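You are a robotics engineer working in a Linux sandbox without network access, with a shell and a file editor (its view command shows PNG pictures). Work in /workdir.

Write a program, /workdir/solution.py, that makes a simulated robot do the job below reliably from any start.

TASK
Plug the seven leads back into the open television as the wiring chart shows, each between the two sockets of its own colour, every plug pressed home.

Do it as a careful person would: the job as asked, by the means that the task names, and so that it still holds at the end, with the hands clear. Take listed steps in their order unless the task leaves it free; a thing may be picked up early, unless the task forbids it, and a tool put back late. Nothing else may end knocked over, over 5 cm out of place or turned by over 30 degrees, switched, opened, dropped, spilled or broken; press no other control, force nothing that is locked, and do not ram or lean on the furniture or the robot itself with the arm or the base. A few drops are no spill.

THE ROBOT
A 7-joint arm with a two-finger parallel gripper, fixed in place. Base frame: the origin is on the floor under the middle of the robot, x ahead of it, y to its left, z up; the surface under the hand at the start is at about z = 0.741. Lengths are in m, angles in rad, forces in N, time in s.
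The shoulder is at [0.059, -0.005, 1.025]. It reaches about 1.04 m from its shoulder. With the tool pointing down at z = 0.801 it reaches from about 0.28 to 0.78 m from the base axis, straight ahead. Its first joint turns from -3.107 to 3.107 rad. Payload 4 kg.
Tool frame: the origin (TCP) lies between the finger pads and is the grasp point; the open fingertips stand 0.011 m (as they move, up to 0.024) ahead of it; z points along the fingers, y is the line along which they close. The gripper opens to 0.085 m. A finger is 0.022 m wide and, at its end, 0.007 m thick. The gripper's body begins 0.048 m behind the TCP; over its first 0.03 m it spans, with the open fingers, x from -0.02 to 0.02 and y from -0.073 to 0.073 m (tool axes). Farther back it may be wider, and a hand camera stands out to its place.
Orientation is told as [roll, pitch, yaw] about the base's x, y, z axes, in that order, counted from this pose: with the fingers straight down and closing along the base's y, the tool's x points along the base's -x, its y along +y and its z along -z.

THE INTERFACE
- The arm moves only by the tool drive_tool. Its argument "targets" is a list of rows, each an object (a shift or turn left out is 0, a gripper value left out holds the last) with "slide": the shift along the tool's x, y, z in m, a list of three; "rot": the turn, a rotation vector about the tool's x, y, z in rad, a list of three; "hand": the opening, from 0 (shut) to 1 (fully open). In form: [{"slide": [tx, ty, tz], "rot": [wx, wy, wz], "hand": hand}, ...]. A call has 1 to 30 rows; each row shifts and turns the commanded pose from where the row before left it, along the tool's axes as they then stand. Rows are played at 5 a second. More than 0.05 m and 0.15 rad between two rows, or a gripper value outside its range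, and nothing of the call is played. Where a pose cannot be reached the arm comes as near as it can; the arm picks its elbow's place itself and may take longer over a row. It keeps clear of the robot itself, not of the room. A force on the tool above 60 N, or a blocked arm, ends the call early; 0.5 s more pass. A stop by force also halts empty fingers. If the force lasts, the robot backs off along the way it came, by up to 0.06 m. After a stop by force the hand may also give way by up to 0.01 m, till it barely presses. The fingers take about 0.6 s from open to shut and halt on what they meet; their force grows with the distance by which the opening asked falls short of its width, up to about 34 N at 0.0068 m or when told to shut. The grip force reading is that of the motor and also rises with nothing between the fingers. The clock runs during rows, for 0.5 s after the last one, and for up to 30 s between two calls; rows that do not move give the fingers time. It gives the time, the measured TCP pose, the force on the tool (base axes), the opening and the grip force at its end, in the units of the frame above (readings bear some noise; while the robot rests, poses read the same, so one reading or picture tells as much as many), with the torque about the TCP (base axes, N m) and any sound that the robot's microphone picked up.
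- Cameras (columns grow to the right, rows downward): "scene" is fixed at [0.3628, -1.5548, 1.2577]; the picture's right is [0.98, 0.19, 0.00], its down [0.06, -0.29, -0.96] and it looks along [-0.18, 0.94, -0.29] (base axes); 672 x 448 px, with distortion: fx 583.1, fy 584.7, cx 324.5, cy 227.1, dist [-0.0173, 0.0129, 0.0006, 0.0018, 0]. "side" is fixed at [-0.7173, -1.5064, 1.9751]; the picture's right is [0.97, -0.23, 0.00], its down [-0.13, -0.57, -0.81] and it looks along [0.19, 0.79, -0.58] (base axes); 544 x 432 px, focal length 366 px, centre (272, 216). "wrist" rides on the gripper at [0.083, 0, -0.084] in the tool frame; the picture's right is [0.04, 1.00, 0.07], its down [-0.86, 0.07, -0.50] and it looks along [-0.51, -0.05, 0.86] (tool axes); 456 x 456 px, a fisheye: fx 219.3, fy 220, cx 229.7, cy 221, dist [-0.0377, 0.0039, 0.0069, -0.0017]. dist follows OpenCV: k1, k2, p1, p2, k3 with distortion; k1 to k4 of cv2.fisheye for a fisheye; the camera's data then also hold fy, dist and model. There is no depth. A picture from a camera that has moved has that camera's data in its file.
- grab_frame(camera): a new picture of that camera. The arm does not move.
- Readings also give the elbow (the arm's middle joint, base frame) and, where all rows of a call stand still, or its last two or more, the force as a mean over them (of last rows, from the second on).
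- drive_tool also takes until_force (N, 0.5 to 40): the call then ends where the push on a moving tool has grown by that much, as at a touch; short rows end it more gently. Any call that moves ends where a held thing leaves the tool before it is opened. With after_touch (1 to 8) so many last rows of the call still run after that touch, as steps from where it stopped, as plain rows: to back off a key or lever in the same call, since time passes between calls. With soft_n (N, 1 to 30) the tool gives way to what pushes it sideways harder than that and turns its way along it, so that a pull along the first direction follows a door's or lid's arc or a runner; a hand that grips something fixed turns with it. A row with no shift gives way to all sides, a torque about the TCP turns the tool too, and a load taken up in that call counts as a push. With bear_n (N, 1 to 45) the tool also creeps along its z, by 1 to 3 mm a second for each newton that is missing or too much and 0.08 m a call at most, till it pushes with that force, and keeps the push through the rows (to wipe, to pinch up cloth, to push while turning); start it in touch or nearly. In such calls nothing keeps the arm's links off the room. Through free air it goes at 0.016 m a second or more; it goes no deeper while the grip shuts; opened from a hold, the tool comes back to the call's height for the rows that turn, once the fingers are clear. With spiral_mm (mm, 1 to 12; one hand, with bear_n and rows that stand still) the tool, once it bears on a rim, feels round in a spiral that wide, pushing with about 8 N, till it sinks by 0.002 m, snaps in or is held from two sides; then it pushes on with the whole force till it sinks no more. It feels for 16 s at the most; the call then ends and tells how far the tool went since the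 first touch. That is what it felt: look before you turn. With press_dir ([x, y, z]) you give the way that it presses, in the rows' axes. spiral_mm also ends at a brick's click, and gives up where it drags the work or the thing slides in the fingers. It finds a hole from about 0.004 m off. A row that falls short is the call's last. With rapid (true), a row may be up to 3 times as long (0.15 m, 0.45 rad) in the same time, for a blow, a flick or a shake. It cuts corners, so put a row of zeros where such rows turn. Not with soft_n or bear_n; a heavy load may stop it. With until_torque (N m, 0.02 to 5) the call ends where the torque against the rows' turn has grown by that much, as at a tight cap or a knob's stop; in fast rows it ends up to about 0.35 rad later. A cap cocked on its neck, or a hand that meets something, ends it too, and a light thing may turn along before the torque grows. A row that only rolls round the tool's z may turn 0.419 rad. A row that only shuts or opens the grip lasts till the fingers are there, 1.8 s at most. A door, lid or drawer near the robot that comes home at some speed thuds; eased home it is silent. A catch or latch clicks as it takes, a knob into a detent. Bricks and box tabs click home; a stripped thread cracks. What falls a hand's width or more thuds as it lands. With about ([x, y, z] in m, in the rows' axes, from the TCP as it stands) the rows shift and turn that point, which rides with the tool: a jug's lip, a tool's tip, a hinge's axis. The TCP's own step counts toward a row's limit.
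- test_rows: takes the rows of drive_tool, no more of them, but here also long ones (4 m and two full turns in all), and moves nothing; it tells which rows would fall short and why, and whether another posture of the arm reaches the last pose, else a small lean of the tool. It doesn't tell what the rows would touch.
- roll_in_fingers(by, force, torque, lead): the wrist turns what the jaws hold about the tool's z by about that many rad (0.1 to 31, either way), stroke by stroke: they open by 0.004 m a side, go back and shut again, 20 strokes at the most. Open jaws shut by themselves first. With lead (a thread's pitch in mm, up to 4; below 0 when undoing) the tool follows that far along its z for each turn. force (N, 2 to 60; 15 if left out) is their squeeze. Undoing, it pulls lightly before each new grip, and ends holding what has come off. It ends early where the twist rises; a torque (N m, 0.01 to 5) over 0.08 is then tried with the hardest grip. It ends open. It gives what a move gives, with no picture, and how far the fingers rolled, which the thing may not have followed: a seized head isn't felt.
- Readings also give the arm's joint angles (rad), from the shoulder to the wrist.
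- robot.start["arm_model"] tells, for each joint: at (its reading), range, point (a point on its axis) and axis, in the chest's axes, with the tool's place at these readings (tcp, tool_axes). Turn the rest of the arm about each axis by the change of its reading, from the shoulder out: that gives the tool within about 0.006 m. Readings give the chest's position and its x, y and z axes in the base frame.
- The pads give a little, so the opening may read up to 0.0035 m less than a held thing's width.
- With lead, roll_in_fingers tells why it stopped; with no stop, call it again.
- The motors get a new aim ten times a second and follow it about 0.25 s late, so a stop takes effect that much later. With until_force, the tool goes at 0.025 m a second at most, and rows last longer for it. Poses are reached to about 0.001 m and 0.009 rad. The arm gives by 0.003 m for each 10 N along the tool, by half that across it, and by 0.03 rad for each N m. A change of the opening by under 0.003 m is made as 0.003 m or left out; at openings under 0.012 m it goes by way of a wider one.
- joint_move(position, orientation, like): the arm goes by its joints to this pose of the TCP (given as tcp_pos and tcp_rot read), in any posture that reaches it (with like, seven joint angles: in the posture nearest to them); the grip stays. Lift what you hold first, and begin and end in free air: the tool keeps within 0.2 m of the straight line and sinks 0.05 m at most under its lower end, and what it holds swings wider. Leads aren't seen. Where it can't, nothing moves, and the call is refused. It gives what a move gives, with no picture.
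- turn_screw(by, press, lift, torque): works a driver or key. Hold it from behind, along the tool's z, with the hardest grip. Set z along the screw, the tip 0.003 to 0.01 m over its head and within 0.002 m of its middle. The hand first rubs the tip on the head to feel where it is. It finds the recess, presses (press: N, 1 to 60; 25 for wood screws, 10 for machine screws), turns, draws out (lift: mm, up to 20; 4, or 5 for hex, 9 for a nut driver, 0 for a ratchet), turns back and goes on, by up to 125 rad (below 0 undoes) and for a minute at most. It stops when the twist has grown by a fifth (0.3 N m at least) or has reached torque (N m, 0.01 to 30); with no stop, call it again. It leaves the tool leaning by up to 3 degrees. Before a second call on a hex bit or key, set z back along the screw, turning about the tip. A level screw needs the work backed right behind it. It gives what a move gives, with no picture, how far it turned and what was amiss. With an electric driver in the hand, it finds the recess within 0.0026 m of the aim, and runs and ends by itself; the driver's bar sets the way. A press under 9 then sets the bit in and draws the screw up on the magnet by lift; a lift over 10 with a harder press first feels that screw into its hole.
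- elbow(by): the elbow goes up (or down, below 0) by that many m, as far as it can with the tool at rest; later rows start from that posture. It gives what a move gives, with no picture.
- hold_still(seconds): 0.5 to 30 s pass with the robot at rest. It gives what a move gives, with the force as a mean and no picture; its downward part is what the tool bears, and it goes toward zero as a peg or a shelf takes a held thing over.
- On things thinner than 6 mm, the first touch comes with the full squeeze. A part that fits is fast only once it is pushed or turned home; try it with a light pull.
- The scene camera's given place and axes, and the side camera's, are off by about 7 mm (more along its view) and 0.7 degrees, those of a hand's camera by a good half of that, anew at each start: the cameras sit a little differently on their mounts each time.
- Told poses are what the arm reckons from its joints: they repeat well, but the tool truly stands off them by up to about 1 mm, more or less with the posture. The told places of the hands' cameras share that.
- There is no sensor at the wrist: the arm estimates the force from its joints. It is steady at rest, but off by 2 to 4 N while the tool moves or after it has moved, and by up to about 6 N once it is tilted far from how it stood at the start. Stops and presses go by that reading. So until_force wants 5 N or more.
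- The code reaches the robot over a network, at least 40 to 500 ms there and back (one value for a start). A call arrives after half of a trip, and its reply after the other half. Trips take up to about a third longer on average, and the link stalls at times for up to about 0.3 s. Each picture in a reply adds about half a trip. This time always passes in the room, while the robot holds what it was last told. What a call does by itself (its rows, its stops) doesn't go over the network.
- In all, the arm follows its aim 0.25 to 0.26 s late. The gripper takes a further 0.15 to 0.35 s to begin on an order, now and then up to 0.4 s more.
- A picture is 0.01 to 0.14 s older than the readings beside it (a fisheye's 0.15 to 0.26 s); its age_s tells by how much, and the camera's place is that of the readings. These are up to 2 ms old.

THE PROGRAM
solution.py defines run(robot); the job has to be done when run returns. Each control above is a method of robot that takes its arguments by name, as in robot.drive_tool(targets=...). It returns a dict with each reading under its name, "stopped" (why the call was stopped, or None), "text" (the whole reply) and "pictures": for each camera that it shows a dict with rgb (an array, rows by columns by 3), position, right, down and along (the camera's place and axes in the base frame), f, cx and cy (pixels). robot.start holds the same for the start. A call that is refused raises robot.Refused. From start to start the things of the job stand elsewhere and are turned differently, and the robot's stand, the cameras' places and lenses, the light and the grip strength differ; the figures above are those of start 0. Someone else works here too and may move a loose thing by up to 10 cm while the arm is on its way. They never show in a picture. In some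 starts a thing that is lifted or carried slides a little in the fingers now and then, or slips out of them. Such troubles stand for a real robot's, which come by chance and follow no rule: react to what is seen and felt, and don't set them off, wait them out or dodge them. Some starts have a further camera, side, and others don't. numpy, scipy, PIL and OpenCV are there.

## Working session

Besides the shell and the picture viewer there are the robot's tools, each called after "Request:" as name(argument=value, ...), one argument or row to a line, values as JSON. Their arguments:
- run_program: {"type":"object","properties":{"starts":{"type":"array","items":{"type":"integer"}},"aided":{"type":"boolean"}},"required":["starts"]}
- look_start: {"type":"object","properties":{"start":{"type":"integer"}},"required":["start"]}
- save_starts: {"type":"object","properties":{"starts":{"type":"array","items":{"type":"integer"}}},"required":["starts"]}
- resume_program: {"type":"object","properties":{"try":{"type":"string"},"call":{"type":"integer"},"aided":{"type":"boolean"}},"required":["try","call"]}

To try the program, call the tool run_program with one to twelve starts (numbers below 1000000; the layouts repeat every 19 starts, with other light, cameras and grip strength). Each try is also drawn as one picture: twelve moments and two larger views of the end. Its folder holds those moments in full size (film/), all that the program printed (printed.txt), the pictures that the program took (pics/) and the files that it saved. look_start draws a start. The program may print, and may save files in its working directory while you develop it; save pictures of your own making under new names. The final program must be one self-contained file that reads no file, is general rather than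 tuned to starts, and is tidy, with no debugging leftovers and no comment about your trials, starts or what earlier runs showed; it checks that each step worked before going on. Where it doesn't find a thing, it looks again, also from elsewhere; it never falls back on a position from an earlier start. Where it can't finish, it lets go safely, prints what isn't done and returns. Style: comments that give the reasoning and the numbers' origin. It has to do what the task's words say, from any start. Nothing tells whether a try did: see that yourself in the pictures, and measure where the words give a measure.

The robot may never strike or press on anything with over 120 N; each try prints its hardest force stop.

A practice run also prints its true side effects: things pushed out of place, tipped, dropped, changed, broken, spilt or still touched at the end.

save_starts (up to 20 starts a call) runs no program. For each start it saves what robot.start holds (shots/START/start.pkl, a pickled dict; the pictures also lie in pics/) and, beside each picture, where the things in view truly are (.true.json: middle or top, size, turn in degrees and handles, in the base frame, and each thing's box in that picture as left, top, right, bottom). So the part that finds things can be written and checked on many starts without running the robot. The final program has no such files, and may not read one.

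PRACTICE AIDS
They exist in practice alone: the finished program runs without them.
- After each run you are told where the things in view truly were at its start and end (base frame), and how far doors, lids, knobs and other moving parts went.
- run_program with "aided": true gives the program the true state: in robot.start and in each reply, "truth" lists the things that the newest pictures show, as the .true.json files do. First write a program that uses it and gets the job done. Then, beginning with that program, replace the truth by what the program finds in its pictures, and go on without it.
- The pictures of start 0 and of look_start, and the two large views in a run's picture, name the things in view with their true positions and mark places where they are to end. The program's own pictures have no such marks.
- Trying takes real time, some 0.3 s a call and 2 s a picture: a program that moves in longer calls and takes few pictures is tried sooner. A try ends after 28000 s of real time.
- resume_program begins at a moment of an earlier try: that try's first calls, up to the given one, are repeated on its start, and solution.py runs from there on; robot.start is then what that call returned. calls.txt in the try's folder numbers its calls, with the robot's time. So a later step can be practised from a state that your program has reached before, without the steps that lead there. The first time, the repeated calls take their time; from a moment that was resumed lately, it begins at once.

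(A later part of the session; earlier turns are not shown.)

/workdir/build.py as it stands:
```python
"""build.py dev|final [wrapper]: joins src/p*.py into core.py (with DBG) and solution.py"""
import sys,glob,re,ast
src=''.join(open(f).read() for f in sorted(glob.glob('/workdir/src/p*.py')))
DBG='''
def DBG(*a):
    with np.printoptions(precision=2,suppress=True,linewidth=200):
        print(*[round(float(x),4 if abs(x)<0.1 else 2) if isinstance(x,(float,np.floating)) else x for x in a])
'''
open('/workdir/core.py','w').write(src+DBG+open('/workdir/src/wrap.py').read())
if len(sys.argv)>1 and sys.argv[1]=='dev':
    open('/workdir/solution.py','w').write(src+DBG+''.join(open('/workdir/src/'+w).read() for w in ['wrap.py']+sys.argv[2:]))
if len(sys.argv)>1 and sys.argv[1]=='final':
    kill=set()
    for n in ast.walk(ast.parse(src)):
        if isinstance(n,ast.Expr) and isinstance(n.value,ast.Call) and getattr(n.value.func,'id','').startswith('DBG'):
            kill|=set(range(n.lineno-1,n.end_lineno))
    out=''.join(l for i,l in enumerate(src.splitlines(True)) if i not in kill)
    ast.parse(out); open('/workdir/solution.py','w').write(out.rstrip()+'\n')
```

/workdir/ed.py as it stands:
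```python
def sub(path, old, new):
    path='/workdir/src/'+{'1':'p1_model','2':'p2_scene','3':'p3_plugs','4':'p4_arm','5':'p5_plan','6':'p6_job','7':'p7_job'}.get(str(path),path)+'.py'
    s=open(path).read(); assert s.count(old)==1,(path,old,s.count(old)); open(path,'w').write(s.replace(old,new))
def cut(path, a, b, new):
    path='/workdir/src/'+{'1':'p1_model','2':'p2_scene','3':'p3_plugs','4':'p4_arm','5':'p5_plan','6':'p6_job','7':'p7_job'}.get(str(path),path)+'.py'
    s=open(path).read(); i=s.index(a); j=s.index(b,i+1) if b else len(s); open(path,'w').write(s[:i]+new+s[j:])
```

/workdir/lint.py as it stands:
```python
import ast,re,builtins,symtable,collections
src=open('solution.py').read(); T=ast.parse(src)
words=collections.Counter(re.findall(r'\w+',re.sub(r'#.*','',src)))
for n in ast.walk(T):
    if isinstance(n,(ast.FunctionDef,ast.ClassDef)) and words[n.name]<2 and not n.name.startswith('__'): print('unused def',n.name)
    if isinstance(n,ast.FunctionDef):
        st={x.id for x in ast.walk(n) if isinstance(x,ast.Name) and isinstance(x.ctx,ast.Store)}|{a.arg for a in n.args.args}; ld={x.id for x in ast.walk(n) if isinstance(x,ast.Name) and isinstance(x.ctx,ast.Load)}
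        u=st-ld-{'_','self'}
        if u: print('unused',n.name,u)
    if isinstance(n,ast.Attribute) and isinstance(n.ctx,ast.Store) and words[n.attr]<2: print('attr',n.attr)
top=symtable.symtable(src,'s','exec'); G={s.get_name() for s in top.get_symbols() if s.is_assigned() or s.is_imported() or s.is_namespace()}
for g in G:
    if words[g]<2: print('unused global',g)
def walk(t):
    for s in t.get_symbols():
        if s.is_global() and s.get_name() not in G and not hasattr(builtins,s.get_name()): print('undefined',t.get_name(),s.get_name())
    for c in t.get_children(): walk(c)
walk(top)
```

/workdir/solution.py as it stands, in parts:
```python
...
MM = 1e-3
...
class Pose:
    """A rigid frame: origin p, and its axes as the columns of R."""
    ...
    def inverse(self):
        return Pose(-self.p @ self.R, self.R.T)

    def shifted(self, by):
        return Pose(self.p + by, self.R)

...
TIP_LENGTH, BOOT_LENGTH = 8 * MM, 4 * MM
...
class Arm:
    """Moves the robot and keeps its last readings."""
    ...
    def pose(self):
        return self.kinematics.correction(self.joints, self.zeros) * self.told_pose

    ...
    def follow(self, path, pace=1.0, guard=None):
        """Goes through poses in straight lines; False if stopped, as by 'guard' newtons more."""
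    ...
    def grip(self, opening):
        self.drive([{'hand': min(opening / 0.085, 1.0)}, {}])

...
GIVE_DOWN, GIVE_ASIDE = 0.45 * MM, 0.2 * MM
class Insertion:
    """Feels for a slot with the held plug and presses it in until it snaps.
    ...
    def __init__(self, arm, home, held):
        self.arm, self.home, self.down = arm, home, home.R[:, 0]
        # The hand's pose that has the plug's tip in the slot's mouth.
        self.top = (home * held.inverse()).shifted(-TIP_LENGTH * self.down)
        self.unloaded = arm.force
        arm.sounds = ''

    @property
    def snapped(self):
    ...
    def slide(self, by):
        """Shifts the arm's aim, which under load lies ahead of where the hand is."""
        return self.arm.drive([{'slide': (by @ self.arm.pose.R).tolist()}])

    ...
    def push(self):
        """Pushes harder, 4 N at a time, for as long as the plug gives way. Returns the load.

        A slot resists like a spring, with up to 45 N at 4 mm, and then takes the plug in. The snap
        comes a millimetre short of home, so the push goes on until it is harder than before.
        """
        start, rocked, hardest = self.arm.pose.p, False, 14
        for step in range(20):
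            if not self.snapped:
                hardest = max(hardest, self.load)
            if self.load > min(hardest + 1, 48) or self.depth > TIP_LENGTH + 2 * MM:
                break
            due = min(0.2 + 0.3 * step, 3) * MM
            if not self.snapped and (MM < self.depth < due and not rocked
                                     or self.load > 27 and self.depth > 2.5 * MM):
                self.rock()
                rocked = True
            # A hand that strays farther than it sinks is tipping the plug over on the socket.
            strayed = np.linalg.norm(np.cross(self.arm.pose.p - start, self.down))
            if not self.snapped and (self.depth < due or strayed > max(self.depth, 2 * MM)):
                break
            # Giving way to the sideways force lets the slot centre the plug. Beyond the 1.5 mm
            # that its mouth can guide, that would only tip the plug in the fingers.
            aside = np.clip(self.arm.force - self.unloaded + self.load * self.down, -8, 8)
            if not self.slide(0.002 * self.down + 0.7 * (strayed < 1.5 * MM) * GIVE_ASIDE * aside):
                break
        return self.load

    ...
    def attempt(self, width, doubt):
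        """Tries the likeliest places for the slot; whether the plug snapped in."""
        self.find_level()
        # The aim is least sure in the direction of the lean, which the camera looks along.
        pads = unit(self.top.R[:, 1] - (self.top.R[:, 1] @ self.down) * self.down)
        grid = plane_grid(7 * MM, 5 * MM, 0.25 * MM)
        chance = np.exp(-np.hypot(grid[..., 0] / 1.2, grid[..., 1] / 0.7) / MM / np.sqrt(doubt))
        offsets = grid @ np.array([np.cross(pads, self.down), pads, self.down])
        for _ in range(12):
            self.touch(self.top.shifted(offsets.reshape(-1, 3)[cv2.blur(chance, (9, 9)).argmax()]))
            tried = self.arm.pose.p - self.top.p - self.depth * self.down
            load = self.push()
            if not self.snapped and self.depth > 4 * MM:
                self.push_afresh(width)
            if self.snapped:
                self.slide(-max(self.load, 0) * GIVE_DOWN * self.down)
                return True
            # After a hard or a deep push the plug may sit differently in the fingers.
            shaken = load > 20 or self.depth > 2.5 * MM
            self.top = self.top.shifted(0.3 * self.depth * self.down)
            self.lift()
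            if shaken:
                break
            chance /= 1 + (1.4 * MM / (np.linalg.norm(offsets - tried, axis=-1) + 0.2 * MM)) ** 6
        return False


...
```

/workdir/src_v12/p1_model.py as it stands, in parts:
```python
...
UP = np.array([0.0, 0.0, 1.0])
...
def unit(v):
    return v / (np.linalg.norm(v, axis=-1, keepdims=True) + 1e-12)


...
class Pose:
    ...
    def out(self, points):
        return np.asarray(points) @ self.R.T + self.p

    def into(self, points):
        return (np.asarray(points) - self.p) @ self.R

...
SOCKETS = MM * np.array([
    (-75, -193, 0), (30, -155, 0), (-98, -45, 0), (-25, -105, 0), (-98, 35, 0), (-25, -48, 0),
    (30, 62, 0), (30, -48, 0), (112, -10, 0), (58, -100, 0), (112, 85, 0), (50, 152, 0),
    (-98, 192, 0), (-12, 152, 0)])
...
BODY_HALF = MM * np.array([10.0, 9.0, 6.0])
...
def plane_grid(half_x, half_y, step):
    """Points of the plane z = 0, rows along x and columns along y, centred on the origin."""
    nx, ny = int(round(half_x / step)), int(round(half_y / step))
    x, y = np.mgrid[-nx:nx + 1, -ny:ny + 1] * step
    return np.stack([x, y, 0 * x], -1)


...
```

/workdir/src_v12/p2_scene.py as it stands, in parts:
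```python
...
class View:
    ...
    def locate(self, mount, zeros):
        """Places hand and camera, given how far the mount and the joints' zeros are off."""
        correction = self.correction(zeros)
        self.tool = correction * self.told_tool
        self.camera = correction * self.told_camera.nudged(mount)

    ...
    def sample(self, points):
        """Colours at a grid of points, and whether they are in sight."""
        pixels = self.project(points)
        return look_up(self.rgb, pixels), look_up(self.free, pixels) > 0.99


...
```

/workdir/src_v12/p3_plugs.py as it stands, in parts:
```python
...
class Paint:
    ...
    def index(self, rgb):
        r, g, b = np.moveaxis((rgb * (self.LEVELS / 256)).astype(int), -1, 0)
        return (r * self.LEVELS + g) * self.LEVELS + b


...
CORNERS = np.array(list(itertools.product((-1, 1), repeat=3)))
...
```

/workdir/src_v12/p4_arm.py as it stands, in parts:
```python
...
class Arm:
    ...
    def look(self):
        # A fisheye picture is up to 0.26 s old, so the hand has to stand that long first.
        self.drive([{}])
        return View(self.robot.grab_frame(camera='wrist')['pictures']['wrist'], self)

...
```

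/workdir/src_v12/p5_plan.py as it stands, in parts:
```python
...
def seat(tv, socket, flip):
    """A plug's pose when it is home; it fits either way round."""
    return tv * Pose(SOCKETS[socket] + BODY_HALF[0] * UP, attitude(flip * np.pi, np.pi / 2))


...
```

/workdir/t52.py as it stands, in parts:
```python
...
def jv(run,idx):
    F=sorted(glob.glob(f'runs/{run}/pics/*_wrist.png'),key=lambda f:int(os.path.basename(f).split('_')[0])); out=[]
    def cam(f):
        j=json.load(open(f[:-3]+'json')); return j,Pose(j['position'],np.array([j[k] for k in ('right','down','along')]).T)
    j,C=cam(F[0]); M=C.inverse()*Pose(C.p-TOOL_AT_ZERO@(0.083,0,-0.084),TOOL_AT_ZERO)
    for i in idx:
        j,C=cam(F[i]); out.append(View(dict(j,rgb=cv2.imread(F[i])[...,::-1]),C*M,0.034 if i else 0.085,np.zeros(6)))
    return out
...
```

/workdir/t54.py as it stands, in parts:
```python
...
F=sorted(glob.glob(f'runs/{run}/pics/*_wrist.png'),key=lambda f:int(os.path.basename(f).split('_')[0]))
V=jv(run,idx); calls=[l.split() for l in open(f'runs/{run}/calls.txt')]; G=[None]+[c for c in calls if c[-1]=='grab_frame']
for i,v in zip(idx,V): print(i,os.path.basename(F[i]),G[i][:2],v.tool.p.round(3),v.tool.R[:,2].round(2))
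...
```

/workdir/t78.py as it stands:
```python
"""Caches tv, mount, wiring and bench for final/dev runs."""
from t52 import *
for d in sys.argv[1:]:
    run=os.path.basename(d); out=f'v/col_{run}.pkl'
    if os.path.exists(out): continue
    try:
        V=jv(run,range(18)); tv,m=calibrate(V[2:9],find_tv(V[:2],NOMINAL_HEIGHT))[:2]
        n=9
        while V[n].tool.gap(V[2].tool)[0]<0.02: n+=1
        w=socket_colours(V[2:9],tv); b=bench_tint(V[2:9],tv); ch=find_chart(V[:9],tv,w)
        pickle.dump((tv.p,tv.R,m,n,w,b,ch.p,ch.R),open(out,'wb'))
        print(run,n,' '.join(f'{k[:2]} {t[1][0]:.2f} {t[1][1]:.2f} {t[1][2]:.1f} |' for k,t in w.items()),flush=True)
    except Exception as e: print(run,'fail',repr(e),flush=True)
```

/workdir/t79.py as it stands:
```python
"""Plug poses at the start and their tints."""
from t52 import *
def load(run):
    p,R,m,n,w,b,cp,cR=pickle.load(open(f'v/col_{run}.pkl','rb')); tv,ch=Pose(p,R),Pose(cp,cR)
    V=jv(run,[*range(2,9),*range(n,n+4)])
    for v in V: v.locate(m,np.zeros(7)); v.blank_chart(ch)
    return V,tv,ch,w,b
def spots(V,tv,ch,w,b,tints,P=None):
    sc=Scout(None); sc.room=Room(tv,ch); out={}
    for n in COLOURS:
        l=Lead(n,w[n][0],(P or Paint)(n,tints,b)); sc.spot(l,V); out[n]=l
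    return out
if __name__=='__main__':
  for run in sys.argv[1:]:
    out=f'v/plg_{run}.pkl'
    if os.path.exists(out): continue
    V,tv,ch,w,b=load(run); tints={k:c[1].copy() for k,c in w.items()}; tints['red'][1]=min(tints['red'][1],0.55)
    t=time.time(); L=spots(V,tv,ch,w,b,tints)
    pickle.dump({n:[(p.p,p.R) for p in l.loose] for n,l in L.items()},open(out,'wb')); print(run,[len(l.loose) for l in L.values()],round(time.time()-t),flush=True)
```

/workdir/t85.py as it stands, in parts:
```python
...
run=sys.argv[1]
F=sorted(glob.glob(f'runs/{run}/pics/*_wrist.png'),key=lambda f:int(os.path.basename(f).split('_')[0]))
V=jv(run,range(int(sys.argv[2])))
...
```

View /workdir/v/m.png

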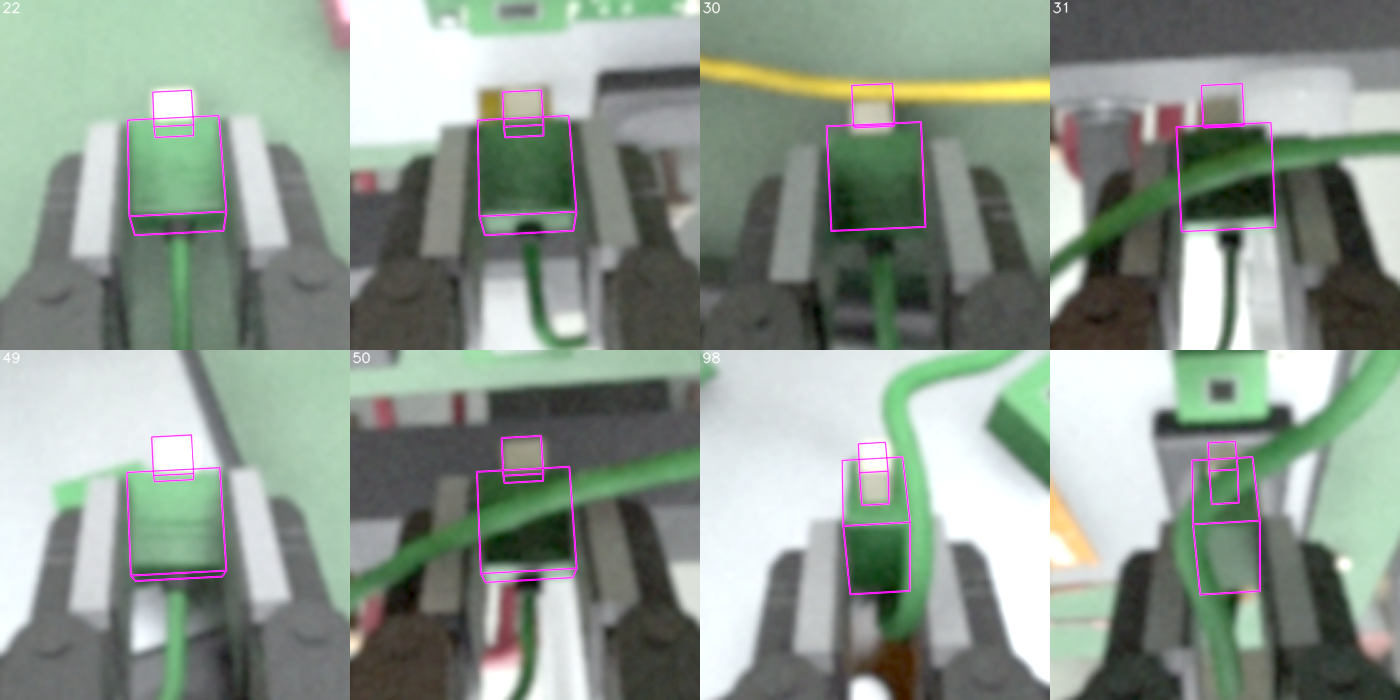

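```bash
cd /workdir; export OMP_NUM_THREADS=1 OPENBLAS_NUM_THREADS=1; python3 t78.py runs/037_start168; cat > t88.py <<'E'
from t79 import *
run='037_start168'; V0,tv,ch,w,b=load(run); m=pickle.load(open(f'v/col_{run}.pkl','rb'))[2]
n=len(glob.glob(f'runs/{run}/pics/*_wrist.png')); V=jv(run,range(n))
calls=[l.split() for l in open(f'runs/{run}/calls.txt')]; G=[None]+[c for c in calls if c[-1]=='grab_frame']
for i,v in enumerate(V):
    v.locate(m,np.zeros(7)); p=tv.into(v.tool.out((0,0,0.018))); d=np.linalg.norm(SOCKETS+0.04*UP-p,axis=1)
    if d.min()<0.012: print(i,G[i][:2],G[i+1][:2],'socket',d.argmin(),(v.tool.R[:,2]@tv.R).round(2))
rows=[]
for k in (6,7):
    P=seat(tv,k,0); c=[v for v in V[60:] if v.sample(P.p[None,None])[1].all()]
    c.sort(key=lambda v:-np.hypot(*(v.camera.p-P.p)[:2])/np.linalg.norm(v.camera.p-P.p)**2); row=[]
    for v in c[:5]:
        z=unit(P.p-v.camera.p); x=unit(np.cross(z,UP)); y=np.cross(z,x); s=0.0002
        Gd=plane_grid(0.026,0.026,s); im=u8(v.sample(P.p+Gd[...,:1]*y+Gd[...,1:2]*x)[0])
        q=P.out(CORNERS*BODY_HALF)-v.camera.p; q=q/(q@z)[:,None]*np.linalg.norm(P.p-v.camera.p); q=np.stack([q@x,q@y],1)/s+130
        for p in q: cv2.circle(im,(p*16).astype(int),16,(0,255,255),-1,cv2.LINE_AA,4)
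        row.append(lab(im,str(V.index(v))))
    rows.append(np.hstack(row))
cv2.imwrite('v/m.png',np.vstack(rows)[...,::-1])
E
python3 t88.py; cat shots/*/pics/000_wrist.true.json 2>/dev/null | head -c 600
```

```text
037_start168 12 wh 0.00 0.02 5.6 | ye 0.01 0.37 5.4 | gr -0.32 0.20 4.9 | re 0.65 0.41 4.9 | bl -0.17 -0.43 5.0 | pi 0.25 0.04 5.4 | br 0.22 0.26 4.9 |
23 ['95', '306.0'] ['116', '338.3'] socket 5 [-0.5   0.   -0.87]
31 ['147', '424.9'] ['168', '458.2'] socket 4 [-0.32  0.   -0.95]
39 ['195', '523.7'] ['218', '559.1'] socket 3 [-0.62  0.   -0.79]
47 ['247', '624.1'] ['274', '696.8'] socket 2 [-0.66  0.   -0.75]
62 ['343', '902.8'] ['369', '942.1'] socket 6 [-0.57 -0.   -0.82]
87 ['491', '1208.9'] ['513', '1244.5'] socket 9 [-0.49  0.   -0.87]
104 ['579', '1423.5'] ['603', '1467.3'] socket 8 [ 0.53 -0.   -0.85]
112 ['636', '1571.0'] ['659', '1607.1'] socket 11 [-0.45  0.   -0.89]
121 ['691', '1672.6'] ['712', '1704.6'] socket 10 [-0.51  0.01 -0.86]
129 ['743', '1795.9'] ['766', '1831.7'] socket 13 [-0.29  0.   -0.96]
137 ['797', '1898.5'] ['818', '1934.0'] socket 12 [-0.01 -0.66 -0.75]
145 ['847', '2011.6'] ['870', '2049.1'] socket 1 [-0.43  0.   -0.9 ]
153 ['897', '2105.2'] ['919', '2143.1'] socket 0 [ 0.47 -0.   -0.88]
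{"time_s": 0.0, "things": [{"name": "brown lead", "centre": [0.448, 0.144, 0.744], "corners": [[0.555, 0.119, 0.747], [0.341, 0.17, 0.747], [0.341, 0.17, 0.747], [0.555, 0.119, 0.747]], "top_z": 0.747, "box": [387, 102, 454, 216]}, {"name": "brown plug", "centre": [0.325, 0.174, 0.747], "size": [0.018, 0.012, 0.028], "yaw": -104.0, "tilt": 90, "foot_top_z": [0.741, 0.753], "box": [434, 106, 452, 132]}, {"name": "brown plug", "centre": [0.57, 0.115, 0.747], "size": [0.018, 0.012, 0.028], "yaw": -104.0, "tilt": 90, "foot_top_z": [0.741, 0.753], "box": [395, 213, 406, 227]}, {"name": "pink lead",
```

View /workdir/v/m.png

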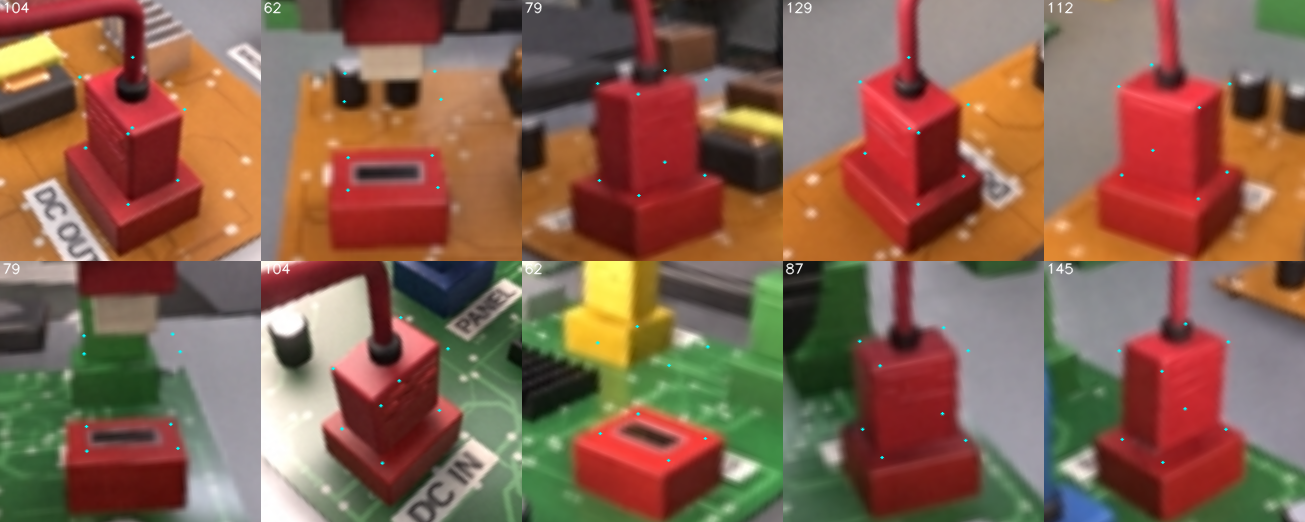

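```bash
cd /workdir; export OMP_NUM_THREADS=1 OPENBLAS_NUM_THREADS=1; python3 t54.py 037_start168 "[76,77,78,79,80,81]" 3 0.9; sed -n 430,475p runs/037_start168/calls.txt | tr '\n' ';'; echo; cat t70.py; cat dev.py | head -80; sed -n 1,400p src/p4_arm.py | grep -v DBG | sed -n '/^class Arm/,$p' | head -120; grep -n DBG src/p7_job.py | head -20
```

```text
76 469_wrist.png ['420', '1059.6'] [0.37  0.067 0.788] [ 0.08  0.25 -0.97]
77 473_wrist.png ['424', '1064.2'] [0.371 0.064 0.77 ] [ 0.08  0.24 -0.97]
78 476_wrist.png ['427', '1067.8'] [0.371 0.065 0.769] [ 0.08  0.25 -0.97]
79 483_wrist.png ['433', '1091.7'] [ 0.401 -0.219  0.84 ] [-0.73  0.12 -0.68]
80 512_wrist.png ['462', '1136.7'] [ 0.277 -0.126  1.001] [ 0.27 -0.12 -0.96]
81 516_wrist.png ['465', '1144.4'] [ 0.383 -0.627  0.806] [ 0.24 -0.39 -0.89]
430 1089.2 s drive_tool;431 1090.2 s drive_tool;432 1091.3 s drive_tool;433 1091.7 s grab_frame;434 1093.8 s drive_tool;435 1095.0 s drive_tool;436 1096.5 s drive_tool;437 1098.0 s drive_tool;438 1099.1 s drive_tool;439 1100.5 s drive_tool;440 1101.8 s drive_tool;441 1102.9 s drive_tool;442 1104.0 s drive_tool;443 1105.0 s drive_tool;444 1106.1 s drive_tool;445 1107.1 s drive_tool;446 1108.2 s drive_tool;447 1109.3 s drive_tool;448 1110.4 s drive_tool;449 1111.5 s drive_tool;450 1112.5 s drive_tool;451 1114.4 s drive_tool;452 1115.5 s drive_tool;453 1116.5 s drive_tool;454 1118.2 s drive_tool;455 1120.5 s drive_tool;456 1127.6 s drive_tool;457 1128.7 s drive_tool;458 1129.8 s drive_tool;459 1133.3 s joint_move;460 1135.2 s drive_tool;461 1136.3 s drive_tool;462 1136.7 s grab_frame;463 1143.0 s drive_tool;464 1144.1 s drive_tool;465 1144.4 s grab_frame;466 1146.5 s drive_tool;467 1147.6 s drive_tool;468 1148.0 s grab_frame;469 1149.8 s drive_tool;470 1150.9 s drive_tool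;471 1151.3 s grab_frame;472 1157.4 s drive_tool;473 1159.1 s drive_tool;474 1163.3 s joint_move;475 1165.5 s drive_tool;
"""One line per insertion attempt."""
import re,sys
for f in sys.argv[1:]:
    print('---',f)
    for t in re.split(r'^== ',open(f'runs/{f}/printed.txt').read(),flags=re.M)[1:]:
        n=' '.join(t.split()[:2]); parts=t.split('slot off'); j=lambda x:','.join('%.1f'%float(v) for v in x.split())
        for before,a in zip(parts,parts[1:]):
            pl=re.findall(r'socket \[(.*?)\] w (\d+) slant (-?\d+).*?lean \[(.*?)\]',before)
            h=re.findall(r'held \[(.*?)\] \[(.*?)\]',before)[-1]
            off=re.match(r' \[(.*?)\]',a)[1]; lv=re.findall(r'level (\S+)',a); fe=re.findall(r'feel \[(.*?)\]',a); pu=re.findall(r'push \[(.*?)\] \[(.*?)\] (\w+)',a)
            print(n,pl and (','.join(pl[-1][0].split()),pl[-1][1],pl[-1][2],j(pl[-1][3])) or '  "','h',j(h[0]),'|',j(h[1]),'off',j(off)[:-4],'lv %.1f'%(sum(map(float,lv))-3),'n',len(fe),pu and pu[-1][2]=='True' and 'IN '+j(pu[-1][0])+' F'+pu[-1][1].split()[0][1:5] or 'fail')
import numpy as np,cv2,pickle
from scipy.spatial.transform import Rotation as Rot
from scipy.optimize import least_squares
from base import rpy2R
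from mont import mont
np.set_printoptions(precision=4,suppress=True,linewidth=180)
class V:
    def __init__(s,d):
        p=d['pictures']['wrist']; s.rgb=p['rgb']; s.f=np.array([p['f'],p['fy']]); s.c=np.array([p['cx'],p['cy']]); s.k=np.array(p['dist'])
        s.C0=np.array(p['position']); M=np.array([p['right'],p['down'],p['along']]).T
        u,_,vt=np.linalg.svd(M); s.M0=u@vt
        s.tp=np.array(d['state']['tcp_pos']); s.tR=rpy2R(d['state']['tcp_rot']); s.st=d['state']; s.truth=d.get('truth')
        s.cal(np.zeros(6))
    def cal(s,x):
        s.C=s.C0+s.M0@x[:3]; s.M=s.M0@Rot.from_rotvec(x[3:6]).as_matrix()
    def proj(s,P):
        q=(np.asarray(P)-s.C)@s.M; r=np.hypot(q[...,0],q[...,1])+1e-12; t=np.arctan2(r,q[...,2]); t2=t*t; k=s.k
        td=t*(1+t2*(k[0]+t2*(k[1]+t2*(k[2]+t2*k[3]))))
        return q[...,:2]*(td/r)[...,None]*s.f+s.c
    def ray(s,uv):
        m=(np.asarray(uv,float)-s.c)/s.f; td=np.linalg.norm(m,axis=-1)+1e-12; t=td.copy(); k=s.k
        for _ in range(8):
            t2=t*t; t=td/(1+t2*(k[0]+t2*(k[1]+t2*(k[2]+t2*k[3]))))
        return np.concatenate([m*(np.sin(t)/td)[...,None],np.cos(t)[...,None]],-1)@s.M.T
    def hit(s,uv,z):
        d=s.ray(uv); return s.C+d*((z-s.C[2])/d[...,2])[...,None]
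    def sample(s,P):
        uv=s.proj(P).astype(np.float32); return cv2.remap(s.rgb,uv[...,0],uv[...,1],cv2.INTER_CUBIC)
def load(run): return [V(d) if 'wrist' in d['pictures'] else None for d in pickle.load(open(run+'/log.pkl','rb'))]
def grid(c,yaw,hx,hy,res):
    xs=np.arange(-hx,hx+1e-9,res); ys=np.arange(-hy,hy+1e-9,res); X,Y=np.meshgrid(xs,ys,indexing='ij')
    return np.stack([c[0]+np.cos(yaw)*X-np.sin(yaw)*Y,c[1]+np.sin(yaw)*X+np.cos(yaw)*Y,X*0+c[2]],-1)
class Arm:
    """Moves the robot and keeps its last readings."""

    def __init__(self, robot):
        self.robot, self.state = robot, robot.start
        self.kinematics = Kinematics(robot.start)
        self.mount = np.zeros(6)    # how far the wrist camera sits off its told place
        self.zeros = np.zeros(7)    # how far the joints stand off their readings
        self.sounds = ''            # what has been heard lately

    @property
    def told_pose(self):
        return Pose(self.state['tcp_pos'], tool_axes(self.state['tcp_rot']))

    @property
    def pose(self):
        return self.kinematics.correction(self.joints, self.zeros) * self.told_pose

    @property
    def joints(self):
        return np.array(self.state['joint angles'])

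    @property
    def opening(self):
        return self.state['grip_width']

    @property
    def holds(self):
        # Shut pads read nothing when they are empty, and 2 mm on a cord.
        return self.opening > MM

    @property
    def force(self):
        return np.array(self.state['ft_force'])

    def drive(self, rows, **options):
        """Plays rows; False if something stopped them."""
        try:
            self.state = self.robot.drive_tool(targets=rows, **options)
        except self.robot.Refused as refusal:
            raise Setback(f'a move was refused ({refusal})') from refusal
        self.sounds += str(self.state.get('heard') or '')
        return not self.state['stopped']

    def follow(self, path, pace=1.0, guard=None):
        """Goes through poses in straight lines; False if stopped, as by 'guard' newtons more."""
        steps = in_steps([self.pose] + path, 0.045 * pace, 0.14 * pace)     # within a row's limits
        rows = as_rows([self.pose] + steps)
        options = {'until_force': guard} if guard else {}
        if not all(self.drive(rows[i:i + 30], **options) for i in range(0, len(rows), 30)):
            return False
        # A row out of reach falls short without a word.
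        distance, angle = self.pose.gap(path[-1])
        return distance < 0.015 and angle < 0.06

    def grip(self, opening):
        self.drive([{'hand': min(opening / 0.085, 1.0)}, {}])

    def look(self):
        # A fisheye picture is up to 0.26 s old, so the hand has to stand that long first.
        self.drive([{}])
        return View(self.robot.grab_frame(camera='wrist')['pictures']['wrist'], self)

    def margin_from_here(self, path, room):
        return self.kinematics.margins(self.joints[None], [self.pose] + path, room)[0]

    def postures_for(self, path, room):
        """(margin, posture) for starting a path from above: roomy and near ones first."""
        above = room.above(path[0])
        q = self.kinematics.postures(above)
        if not len(q):
            return []
        margins = self.kinematics.margins(q, [above] + path, room)
        merit = np.minimum(margins, 0.35) * (1 - 0.08 * np.abs(q - self.joints).max(1))
        return [(margins[k], q[k]) for k in np.argsort(-merit) if margins[k] > 0]

    def move_joints(self, pose, posture):
        """Goes by the joints to a pose, in a posture like the given one; False if refused."""
        try:
            self.state = self.robot.joint_move(
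                position=pose.p.tolist(), orientation=tool_rpy(pose.R).tolist(), like=list(posture))
        except self.robot.Refused:
            return False
        return True

    def change_posture(self, posture, room):
        """Goes by the joints to a posture, unless the hand would sweep the cords or the chart."""
        p, R = self.kinematics.forward(np.linspace(self.joints, posture, 12))[:2]
        swing = list(map(Pose, p, R))
        aloft = room.raised(self.pose).gap(self.pose)[0] < 0.06
        return aloft and room.passable(swing) and self.move_joints(swing[-1], posture)

    def go_neutral(self, room):
        """Goes to the neutral posture, backing off from the chart if the swing needs the room."""
        # From a hand's length away, the chart is not what hinders the swing.
        while not self.change_posture(NEUTRAL, room) and room.off_chart(self.pose.p) < 0.3:
            back = room.raised(self.pose).shifted(-0.07 * room.tv.R[:, 0])
            clear = room.passable([self.pose, back]) and self.margin_from_here([back], room) > 0
            if not (clear and self.follow([back])):
                break

    def take_posture(self, postures, room):
        """Goes up and into one of these postures, if need be by way of the neutral one."""
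        self.rise(room)
        if any(self.change_posture(posture, room) for posture in postures):
            return True
        self.go_neutral(room)
        return self.change_posture(postures[0], room)

    def get_ready(self, path, room):
        """Takes the empty hand to a path's start, in a posture that can follow all of it."""
        def direct():
            way = room.way(self.pose, path[0])
            clear = room.passable([self.pose] + way)
            return self.margin_from_here(way + path, room) if clear else -1, way

        margin, way = direct()
        if margin < 0.15:
            better = [q for m, q in self.postures_for(path, room) if m > 1.3 * margin]
            if better:
54:            DBG('   level', depth * 1e3, self.arm.force - self.unloaded)
75:            DBG('    push', (self.arm.pose.p - self.top.p) @ self.home.R * 1e3, (self.arm.force - self.unloaded) @ self.home.R, self.snapped)
107:        DBGS('press', top=self.top, home=self.home)
117:            DBG('   feel', tried @ self.home.R * 1e3, self.depth * 1e3)
121:            DBGS('pushed', pose=self.arm.pose, snapped=self.snapped, top=self.top)
177:            DBG('   near', height, misfit, (seen.p - plug.p) * 1e3, DBGypr(self.room.tv.inverse() * seen), bool(arm.state['stopped']), (arm.pose.p - tool.p) * 1e3, DBGT(lead.name, seen))
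178:            DBGS('near', name=lead.name, guess=plug, plug=seen, h=height, seated=list(lead.seated))
201:        DBG('   width', arm.opening, 'wanted', grasp.width, arm.force)
202:        DBGS('took', view=grasp.tail and arm.look() and 0)
226:        DBG('   held', grasp.held.into(seen.p) * 1e3, np.degrees(rotvec(grasp.held.R.T @ seen.R)), self.arm.opening, DBGT(lead.name, self.arm.pose * seen))
227:        DBGS('held', name=lead.name, guess=grasp.held, seen=seen)
239:                DBG('   carry stop', arm.state['stopped'], arm.force, arm.opening, arm.joints)
257:            DBGP(plan, self.room.tv)
269:            DBG('   slot off', (home.p - plan.home.p) @ self.room.tv.R * 1e3)
283:        DBGP(plan or None, self.room.tv)
337:                DBG('   snag', rotvec(path[0].R @ low.R.T) @ room.tv.R, arm.force, self.room.tv.into(arm.pose.p))
338:                DBGS('snag', view=arm.look() and 0)
345:        DBGP(plan, self.room.tv)
346:        DBGS('state', tv=self.room.tv, leads={x.name: (list(x.seated), list(x.loose), x.misses) for x in self.scout.leads}, cords={x.name: x.cord and list(x.cord) for x in self.scout.leads})
382:                DBG('   blocker', blocker.name)
```

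View /workdir/v/m.png

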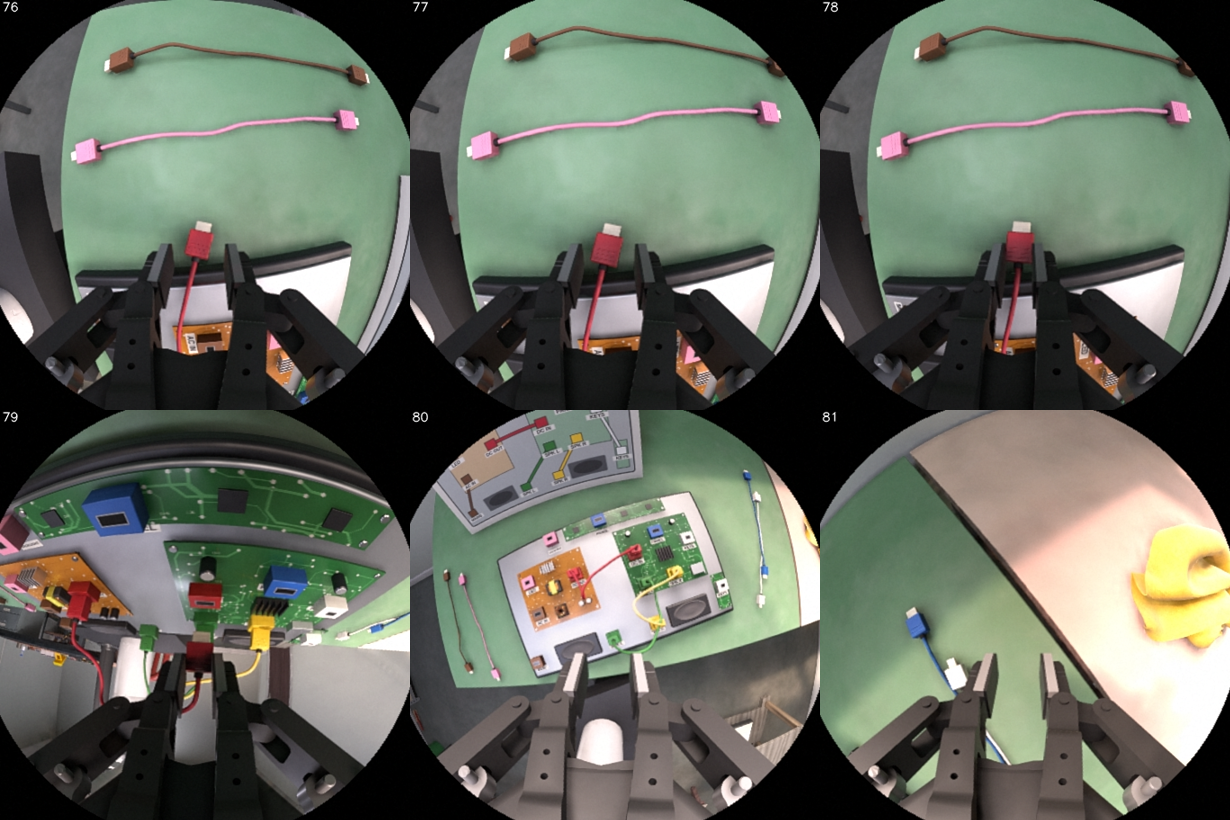

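```bash
cd /workdir; export OMP_NUM_THREADS=1 OPENBLAS_NUM_THREADS=1; cat > mkx3.py <<'E'
"""Test program: one insertion, resumed 3 mm over the slot."""
import pickle,sys,subprocess
run,sock,name=sys.argv[1],int(sys.argv[2]),sys.argv[3]
p,R=pickle.load(open(f'v/col_{run}.pkl','rb'))[:2]
subprocess.run(['python3','build.py','final'])
s=open('solution.py').read()
s+=f'''

def run(robot):
    np.set_printoptions(precision=2, suppress=True)
    arm = Arm(robot); tv = Pose({p.tolist()}, np.array({R.tolist()}))
    home = seat(tv, {sock}, 0); down = home.R[:, 0]
    ins = Insertion(arm, home, arm.pose.shifted((0.003 + TIP_LENGTH) * down).inverse() * home)
    drive = arm.drive
    def truth():
        T = [t for t in robot.grab_frame(camera='wrist').get('truth') or [] if t['name'] == '{name} plug']
        return [(t['centre'], t.get('foot_top_z'), t.get('tilt')) for t in T if np.linalg.norm(t['centre'] - home.p) < 0.03]
    def logged(rows, **o):
        r = drive(rows, **o)
        print(len(rows), (arm.pose.p - ins.top.p) @ home.R * 1e3, (arm.force - ins.unloaded) @ home.R, np.array(arm.state['wrist_torque']), arm.sounds, ins.depth > 0.003 and truth())
        return r
    arm.drive = logged
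    arm.follow([ins.top.shifted(0.003 * down)], 0.07)
    ins.push()
    print('push ended')
{sys.argv[4] if len(sys.argv)>4 else ''}
    ins.slide(-max(ins.load, 0) * GIVE_DOWN * down)
    arm.grip(0.028); print(truth())
'''
open('solution.py','w').write(s)
E
python3 mkx3.py 037_start168 7 red "    for _ in range(3): ins.slide(0.002 * down)"
python3 - <<'E'
import re,glob
for f in sorted(glob.glob('/workdir/runs/035_*/printed.txt')):
    t=open(f).read()
    for blk in re.split(r'feel ',t)[1:]:
        pu=re.findall(r'push \[(.*?)\] \[(.*?)\] (\w+)',blk)
        if pu and pu[-1][2]=='True':
            d=[(float(a.split()[0]),-float(b.split()[0]),c=='True') for a,b,c in pu]
            k=[x[2] for x in d].index(True)
            if len(d)-k<=2: print(f[14:26],' '.join(f'{a:.1f}/{b:.0f}{"*"*c}' for a,b,c in d[max(k-3,0):]))
E
```

```text
035_start112 4.9/22 5.2/26 6.3/29 8.8/29* 8.8/33*
035_start112 3.1/14 3.4/17 5.3/18 8.0/17* 8.1/21*
035_start112 3.4/11 3.5/13 5.3/13 7.9/13* 7.9/17*
035_start112 3.3/14 3.3/18 4.3/18 8.1/17* 8.1/20*
035_start112 3.1/9 4.0/10 6.0/10 7.8/11* 7.9/16*
035_start112 3.0/16 3.4/20 5.6/18 7.9/19* 7.9/22*
035_start112 1.8/10 3.6/10 4.8/13 7.8/12* 8.0/16*
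035_start118 3.4/14 5.1/14 5.2/18 9.0/15* 9.1/21*
035_start118 3.4/16 4.2/18 5.2/16 8.0/18* 8.1/20*
035_start118 2.5/11 3.4/13 5.5/11 6.5/12* 7.2/16*
035_start118 2.1/15 3.2/15 5.4/14 8.0/16* 8.0/20*
035_start118 4.1/16 4.5/16 4.6/21 8.1/20* 8.1/24*
035_start120 2.1/12 3.8/13 5.2/14 7.8/16*
035_start120 2.9/14 4.0/16 4.2/20 7.7/17* 7.9/21*
035_start120 3.3/15 3.3/18 6.1/14 8.0/15* 8.2/20*
035_start120 2.7/10 4.1/13 6.3/12 7.9/13* 8.0/18*
035_start120 3.0/16 3.2/21 5.0/18 8.1/17* 8.1/24*
035_start131 3.5/14 3.7/17 6.1/16 8.0/18* 8.0/22*
035_start131 2.5/11 3.6/14 4.5/15 7.2/14* 7.6/19*
035_start131 3.5/16 3.6/18 6.2/17 7.9/18* 8.0/22*
035_start131 4.4/22 4.6/26 5.3/28 9.9/23* 10.0/28*
035_start131 3.0/15 3.3/18 4.5/18 7.5/16* 7.6/21*
035_start131 3.3/18 4.6/20 4.6/24 8.6/22* 8.6/26*
035_start131 2.8/14 2.9/18 4.4/18 7.6/16* 8.2/20*
035_start131 3.4/11 3.8/13 5.2/14 7.7/14* 7.9/19*
035_start131 3.9/14 3.9/17 3.9/21 8.0/18* 8.1/22*
035_start131 6.2/21 6.3/25 6.3/30 8.5/28* 8.5/33*
035_start138 3.3/10 4.1/12 5.7/13 7.5/14* 7.9/17*
035_start138 4.7/21 7.0/21 7.2/24 8.2/26*
035_start138 3.4/10 3.6/12 6.2/11 8.1/12* 8.1/15*
035_start138 4.9/10 5.0/15 5.2/18 7.0/17* 7.2/23*
035_start138 2.2/12 3.5/14 5.5/13 8.1/15* 8.2/19*
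035_start138 3.1/15 3.2/20 4.5/19 7.8/18* 7.8/21*
035_start138 4.3/28 7.3/25 7.5/30 8.3/32*
035_start139 6.5/21 7.0/26 8.7/28 11.3/23*
035_start139 1.5/10 3.2/11 3.7/14 6.7/12* 7.9/17*
035_start139 2.8/10 3.2/12 4.1/14 7.8/13* 7.9/16*
035_start139 3.4/17 3.5/21 4.0/22 7.5/20* 7.5/25*
035_start139 4.3/16 4.4/19 4.6/24 8.1/22* 8.2/26*
035_start139 11.4/23 3.2/8 3.5/13 4.8/12* 5.0/16*
035_start142 2.3/16 3.8/18 4.7/21 7.8/19* 7.8/23*
035_start142 2.5/11 3.2/13 4.3/14 7.1/13* 7.7/17*
035_start143 1.7/10 3.3/12 3.7/14 7.7/10* 7.7/15*
035_start143 3.2/11 4.3/14 6.9/12 7.8/16*
035_start143 3.3/10 4.1/12 6.6/12 7.9/12* 8.0/16*
035_start143 3.3/9 3.6/11 4.3/14 8.0/10* 8.0/16*
035_start143 3.4/15 4.3/17 4.4/20 8.0/17* 8.0/21*
035_start143 3.2/13 3.3/15 5.0/16 8.0/14* 8.0/17*
035_start143 2.3/10 3.6/13 4.6/12 8.0/11* 8.0/15*
035_start143 1.7/15 3.3/18 6.2/14 7.6/16* 7.7/20*
035_start144 5.2/25 6.0/26 6.6/28 12.7/22*
035_start144 2.9/14 3.6/16 6.3/14 7.7/16* 7.8/21*
035_start144 6.3/9 6.4/13 6.5/16 10.3/12*
035_start144 4.4/26 7.1/25 7.4/29 10.4/26*
035_start144 3.4/14 4.6/16 4.7/19 8.3/17* 8.5/20*
035_start144 3.7/11 3.8/14 6.0/14 8.2/14* 8.3/18*
035_start146 3.6/18 3.6/21 6.1/19 7.9/21* 8.0/24*
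035_start146 3.8/13 5.4/13 6.6/15 7.9/15* 8.1/17*
```

Request:
resume_program(
  try="037_start168",
  call=439,
  aided=true,
)

```text
start 168: the program ran to its end; ended at 1108 s after 31 calls; force stops 0; side effects: none; picture: runs/038_start168/film.png
truly, at the start (base frame, m): brown lead middle [0.432, 0.095, 0.739]; brown plug middle [0.31, 0.126, 0.741], turned -104.0 degrees; brown plug middle [0.554, 0.067, 0.741], turned -104.0 degrees; pink lead middle [0.41, 0.167, 0.738]; pink plug middle [0.286, 0.172, 0.741], turned -92.0 degrees; pink plug middle [0.534, 0.162, 0.741], turned -94.0 degrees; red lead middle [0.512, 0.162, 0.74]; red plug middle [0.393, 0.217, 0.742], turned -124.0 degrees; red plug middle [0.641, 0.133, 0.741], turned -98.0 degrees; blue lead middle [0.371, -0.55, 0.739]; blue plug middle [0.25, -0.5, 0.743], turned -112.0 degrees; blue plug middle [0.493, -0.599, 0.741], turned -113.0 degrees; green lead middle [0.494, 0.24, 0.738]; green plug middle [0.36, 0.244, 0.741], turned -91.0 degrees; green plug middle [0.628, 0.239, 0.741], turned -91.0 degrees; yellow lead middle [0.316, -0.433, 0.739]
truly, at the end (base frame, m): brown lead middle [0.451, 0.248, 0.742]; brown plug middle [0.328, 0.252, 0.743], turned -94.0 degrees; pink lead middle [0.41, 0.167, 0.739]; pink plug middle [0.286, 0.172, 0.741], turned -92.0 degrees; red lead middle [0.372, -0.146, 0.834]; red plug middle [0.397, -0.104, 0.782], turned 85.0 degrees; red plug middle [0.388, -0.214, 0.782], turned -94.0 degrees; blue lead middle [0.371, -0.55, 0.739]; blue plug middle [0.25, -0.5, 0.743], turned -112.0 degrees; blue plug middle [0.493, -0.599, 0.741], turned -113.0 degrees; green lead middle [0.287, -0.285, 0.793]; green plug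 middle [0.24, -0.397, 0.744], turned -24.0 degrees; green plug middle [0.333, -0.209, 0.782], turned -93.0 degrees; yellow lead middle [0.29, -0.18, 0.797]; yellow plug middle [0.261, -0.2, 0.781], turned 84.0 degrees; yellow plug middle [0.339, -0.237, 0.773], turned 144.0 degrees
2 [ 0.6  -0.08  0.41] [-5.2   1.45 -0.91] [-0.04  0.06  0.47]  False
1 [1.4 0.  0.2] [-8.3   1.24 -1.1 ] [0.03 0.19 0.41]  False
1 [1.5 0.  0.2] [-11.3    0.31  -0.32] [0.01 0.22 0.46]  False
1 [ 1.8  -0.19  0.31] [-15.1   -0.12  -0.79] [0.06 0.32 0.36]  False
1 [ 3.6  -0.68  0.55] [-17.8   -0.16  -0.18] [0.   0.27 0.36]  [([0.388, -0.214, 0.786], [0.772, 0.801], 3)]
1 [ 4.1  -0.86  0.87] [-19.7    0.28   0.28] [-0.01  0.36  0.39]  [([0.388, -0.214, 0.786], [0.771, 0.801], 4)]
1 [ 4.8  -1.01  1.48] [-22.4   -0.66   0.96] [0.02 0.4  0.41]  [([0.389, -0.214, 0.786], [0.771, 0.801], 5)]
1 [ 5.4  -1.17  2.  ] [-24.1   -0.96   0.98] [0.08 0.37 0.26]  [([0.389, -0.214, 0.785], [0.77, 0.801], 7)]
1 [ 6.3  -1.44  2.42] [-25.9   -0.63  -0.05] [0.06 0.18 0.27]  [([0.389, -0.214, 0.785], [0.77, 0.801], 8)]
1 [ 7.1  -1.3   3.01] [-28.31  -1.99   0.46] [0.09 0.31 0.24]  [([0.39, -0.214, 0.785], [0.77, 0.8], 9)]
6 [12.2  -0.85 -0.04] [-19.8    0.57  -1.14] [-0.01  0.63  0.43] snap [([0.388, -0.214, 0.782], [0.767, 0.797], 3)]
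1 [12.2  -0.75 -0.05] [-24.     1.26  -1.5 ] [-0.09  0.68  0.43] snap [([0.388, -0.214, 0.782], [0.767, 0.797], 3)]
push ended
1 [12.3  -0.74  0.05] [-28.1    1.62  -2.13] [-0.12  0.76  0.42] snap [([0.388, -0.214, 0.782], [0.767, 0.797], 3)]
1 [12.4  -0.63  0.15] [-32.49   1.99  -2.66] [-0.08  0.83  0.4 ] snap [([0.388, -0.214, 0.782], [0.767, 0.797], 3)]
1 [12.7  -0.63  0.25] [-34.59   2.38  -2.89] [-0.09  0.88  0.4 ] snap [([0.388, -0.214, 0.782], [0.767, 0.797], 3)]
1 [12.6  -0.67 -0.35] [-4.3  -1.24 -0.61] [-0.02 -0.03  0.38] snap [([0.388, -0.214, 0.782], [0.767, 0.796], 3)]
2 [13.7   0.76  0.04] [ 0.39 -2.46 -0.61] [0.26 0.09 0.12] snap [([0.388, -0.214, 0.782], [0.767, 0.796], 3)]
[([0.388, -0.214, 0.782], [0.767, 0.796], 3)]
```

```bash
cd /workdir; export OMP_NUM_THREADS=1 OPENBLAS_NUM_THREADS=1; cat > e9.py <<'E'
from ed import *
sub(7,'''        self.unloaded = arm.force
        arm.sounds = \'\'
''','''        self.unloaded = arm.force
        self.hardest = 14       # the load that the slot has resisted, or that an easy one does
        arm.sounds = \'\'
''')
sub(7,'''        comes a millimetre short of home, so the push goes on until it is harder than before.
''','''        comes a millimetre short of home, so the push goes on until it is harder than before, and
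        for two steps more if the plug still sinks.
''')
sub(7,'''start, rocked, hardest = self.arm.pose.p, False, 14''','''start, rocked, last_depth = self.arm.pose.p, False, self.depth''')
sub(7,'''                hardest = max(hardest, self.load)
            if self.load > min(hardest + 1, 48) or self.depth > TIP_LENGTH + 2 * MM:
                break
''','''                self.hardest = max(self.hardest, self.load)
            sinking, last_depth = self.depth > last_depth + 0.3 * MM, self.depth
            enough = min(self.hardest + (9 if sinking else 1), 48)
            if self.load > enough or self.depth > TIP_LENGTH + 2 * MM:
                break
''')
sub(7,'''            if not self.snapped and self.depth > 4 * MM:
''','''            # A hand that sank farther than the tip is long has slid on the plug, so even after the
            # snap that may not be home.
            if self.depth > (TIP_LENGTH + 2 * MM if self.snapped else 4 * MM):
''')
E
python3 e9.py; python3 build.py; python3 build.py final; python3 lint.py; awk 'length>100' solution.py; grep -c DBG solution.py; diff solution.py v/solution_037.py; cp solution.py v/solution_040.py; python3 mkx3.py 037_start168 7 red "    ins.push_afresh(0.018); print('afresh ended')"
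```

```text
unused def run
unused global run
0
2350d2349
<         self.hardest = 14       # the load that the slot has resisted, or that an easy one does
2401,2402c2400
<         comes a millimetre short of home, so the push goes on until it is harder than before, and
<         for two steps more if the plug still sinks.
---
>         comes a millimetre short of home, so the push goes on until it is harder than before.
2404c2402
<         start, rocked, last_depth = self.arm.pose.p, False, self.depth
---
>         start, rocked, hardest = self.arm.pose.p, False, 14
2407,2410c2405,2406
<                 self.hardest = max(self.hardest, self.load)
<             sinking, last_depth = self.depth > last_depth + 0.3 * MM, self.depth
<             enough = min(self.hardest + (9 if sinking else 1), 48)
<             if self.load > enough or self.depth > TIP_LENGTH + 2 * MM:
---
>                 hardest = max(hardest, self.load)
>             if self.load > min(hardest + 1, 48) or self.depth > TIP_LENGTH + 2 * MM:
2449,2451c2445
<             # A hand that sank farther than the tip is long has slid on the plug, so even after the
<             # snap that may not be home.
<             if self.depth > (TIP_LENGTH + 2 * MM if self.snapped else 4 * MM):
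---
>             if not self.snapped and self.depth > 4 * MM:
```

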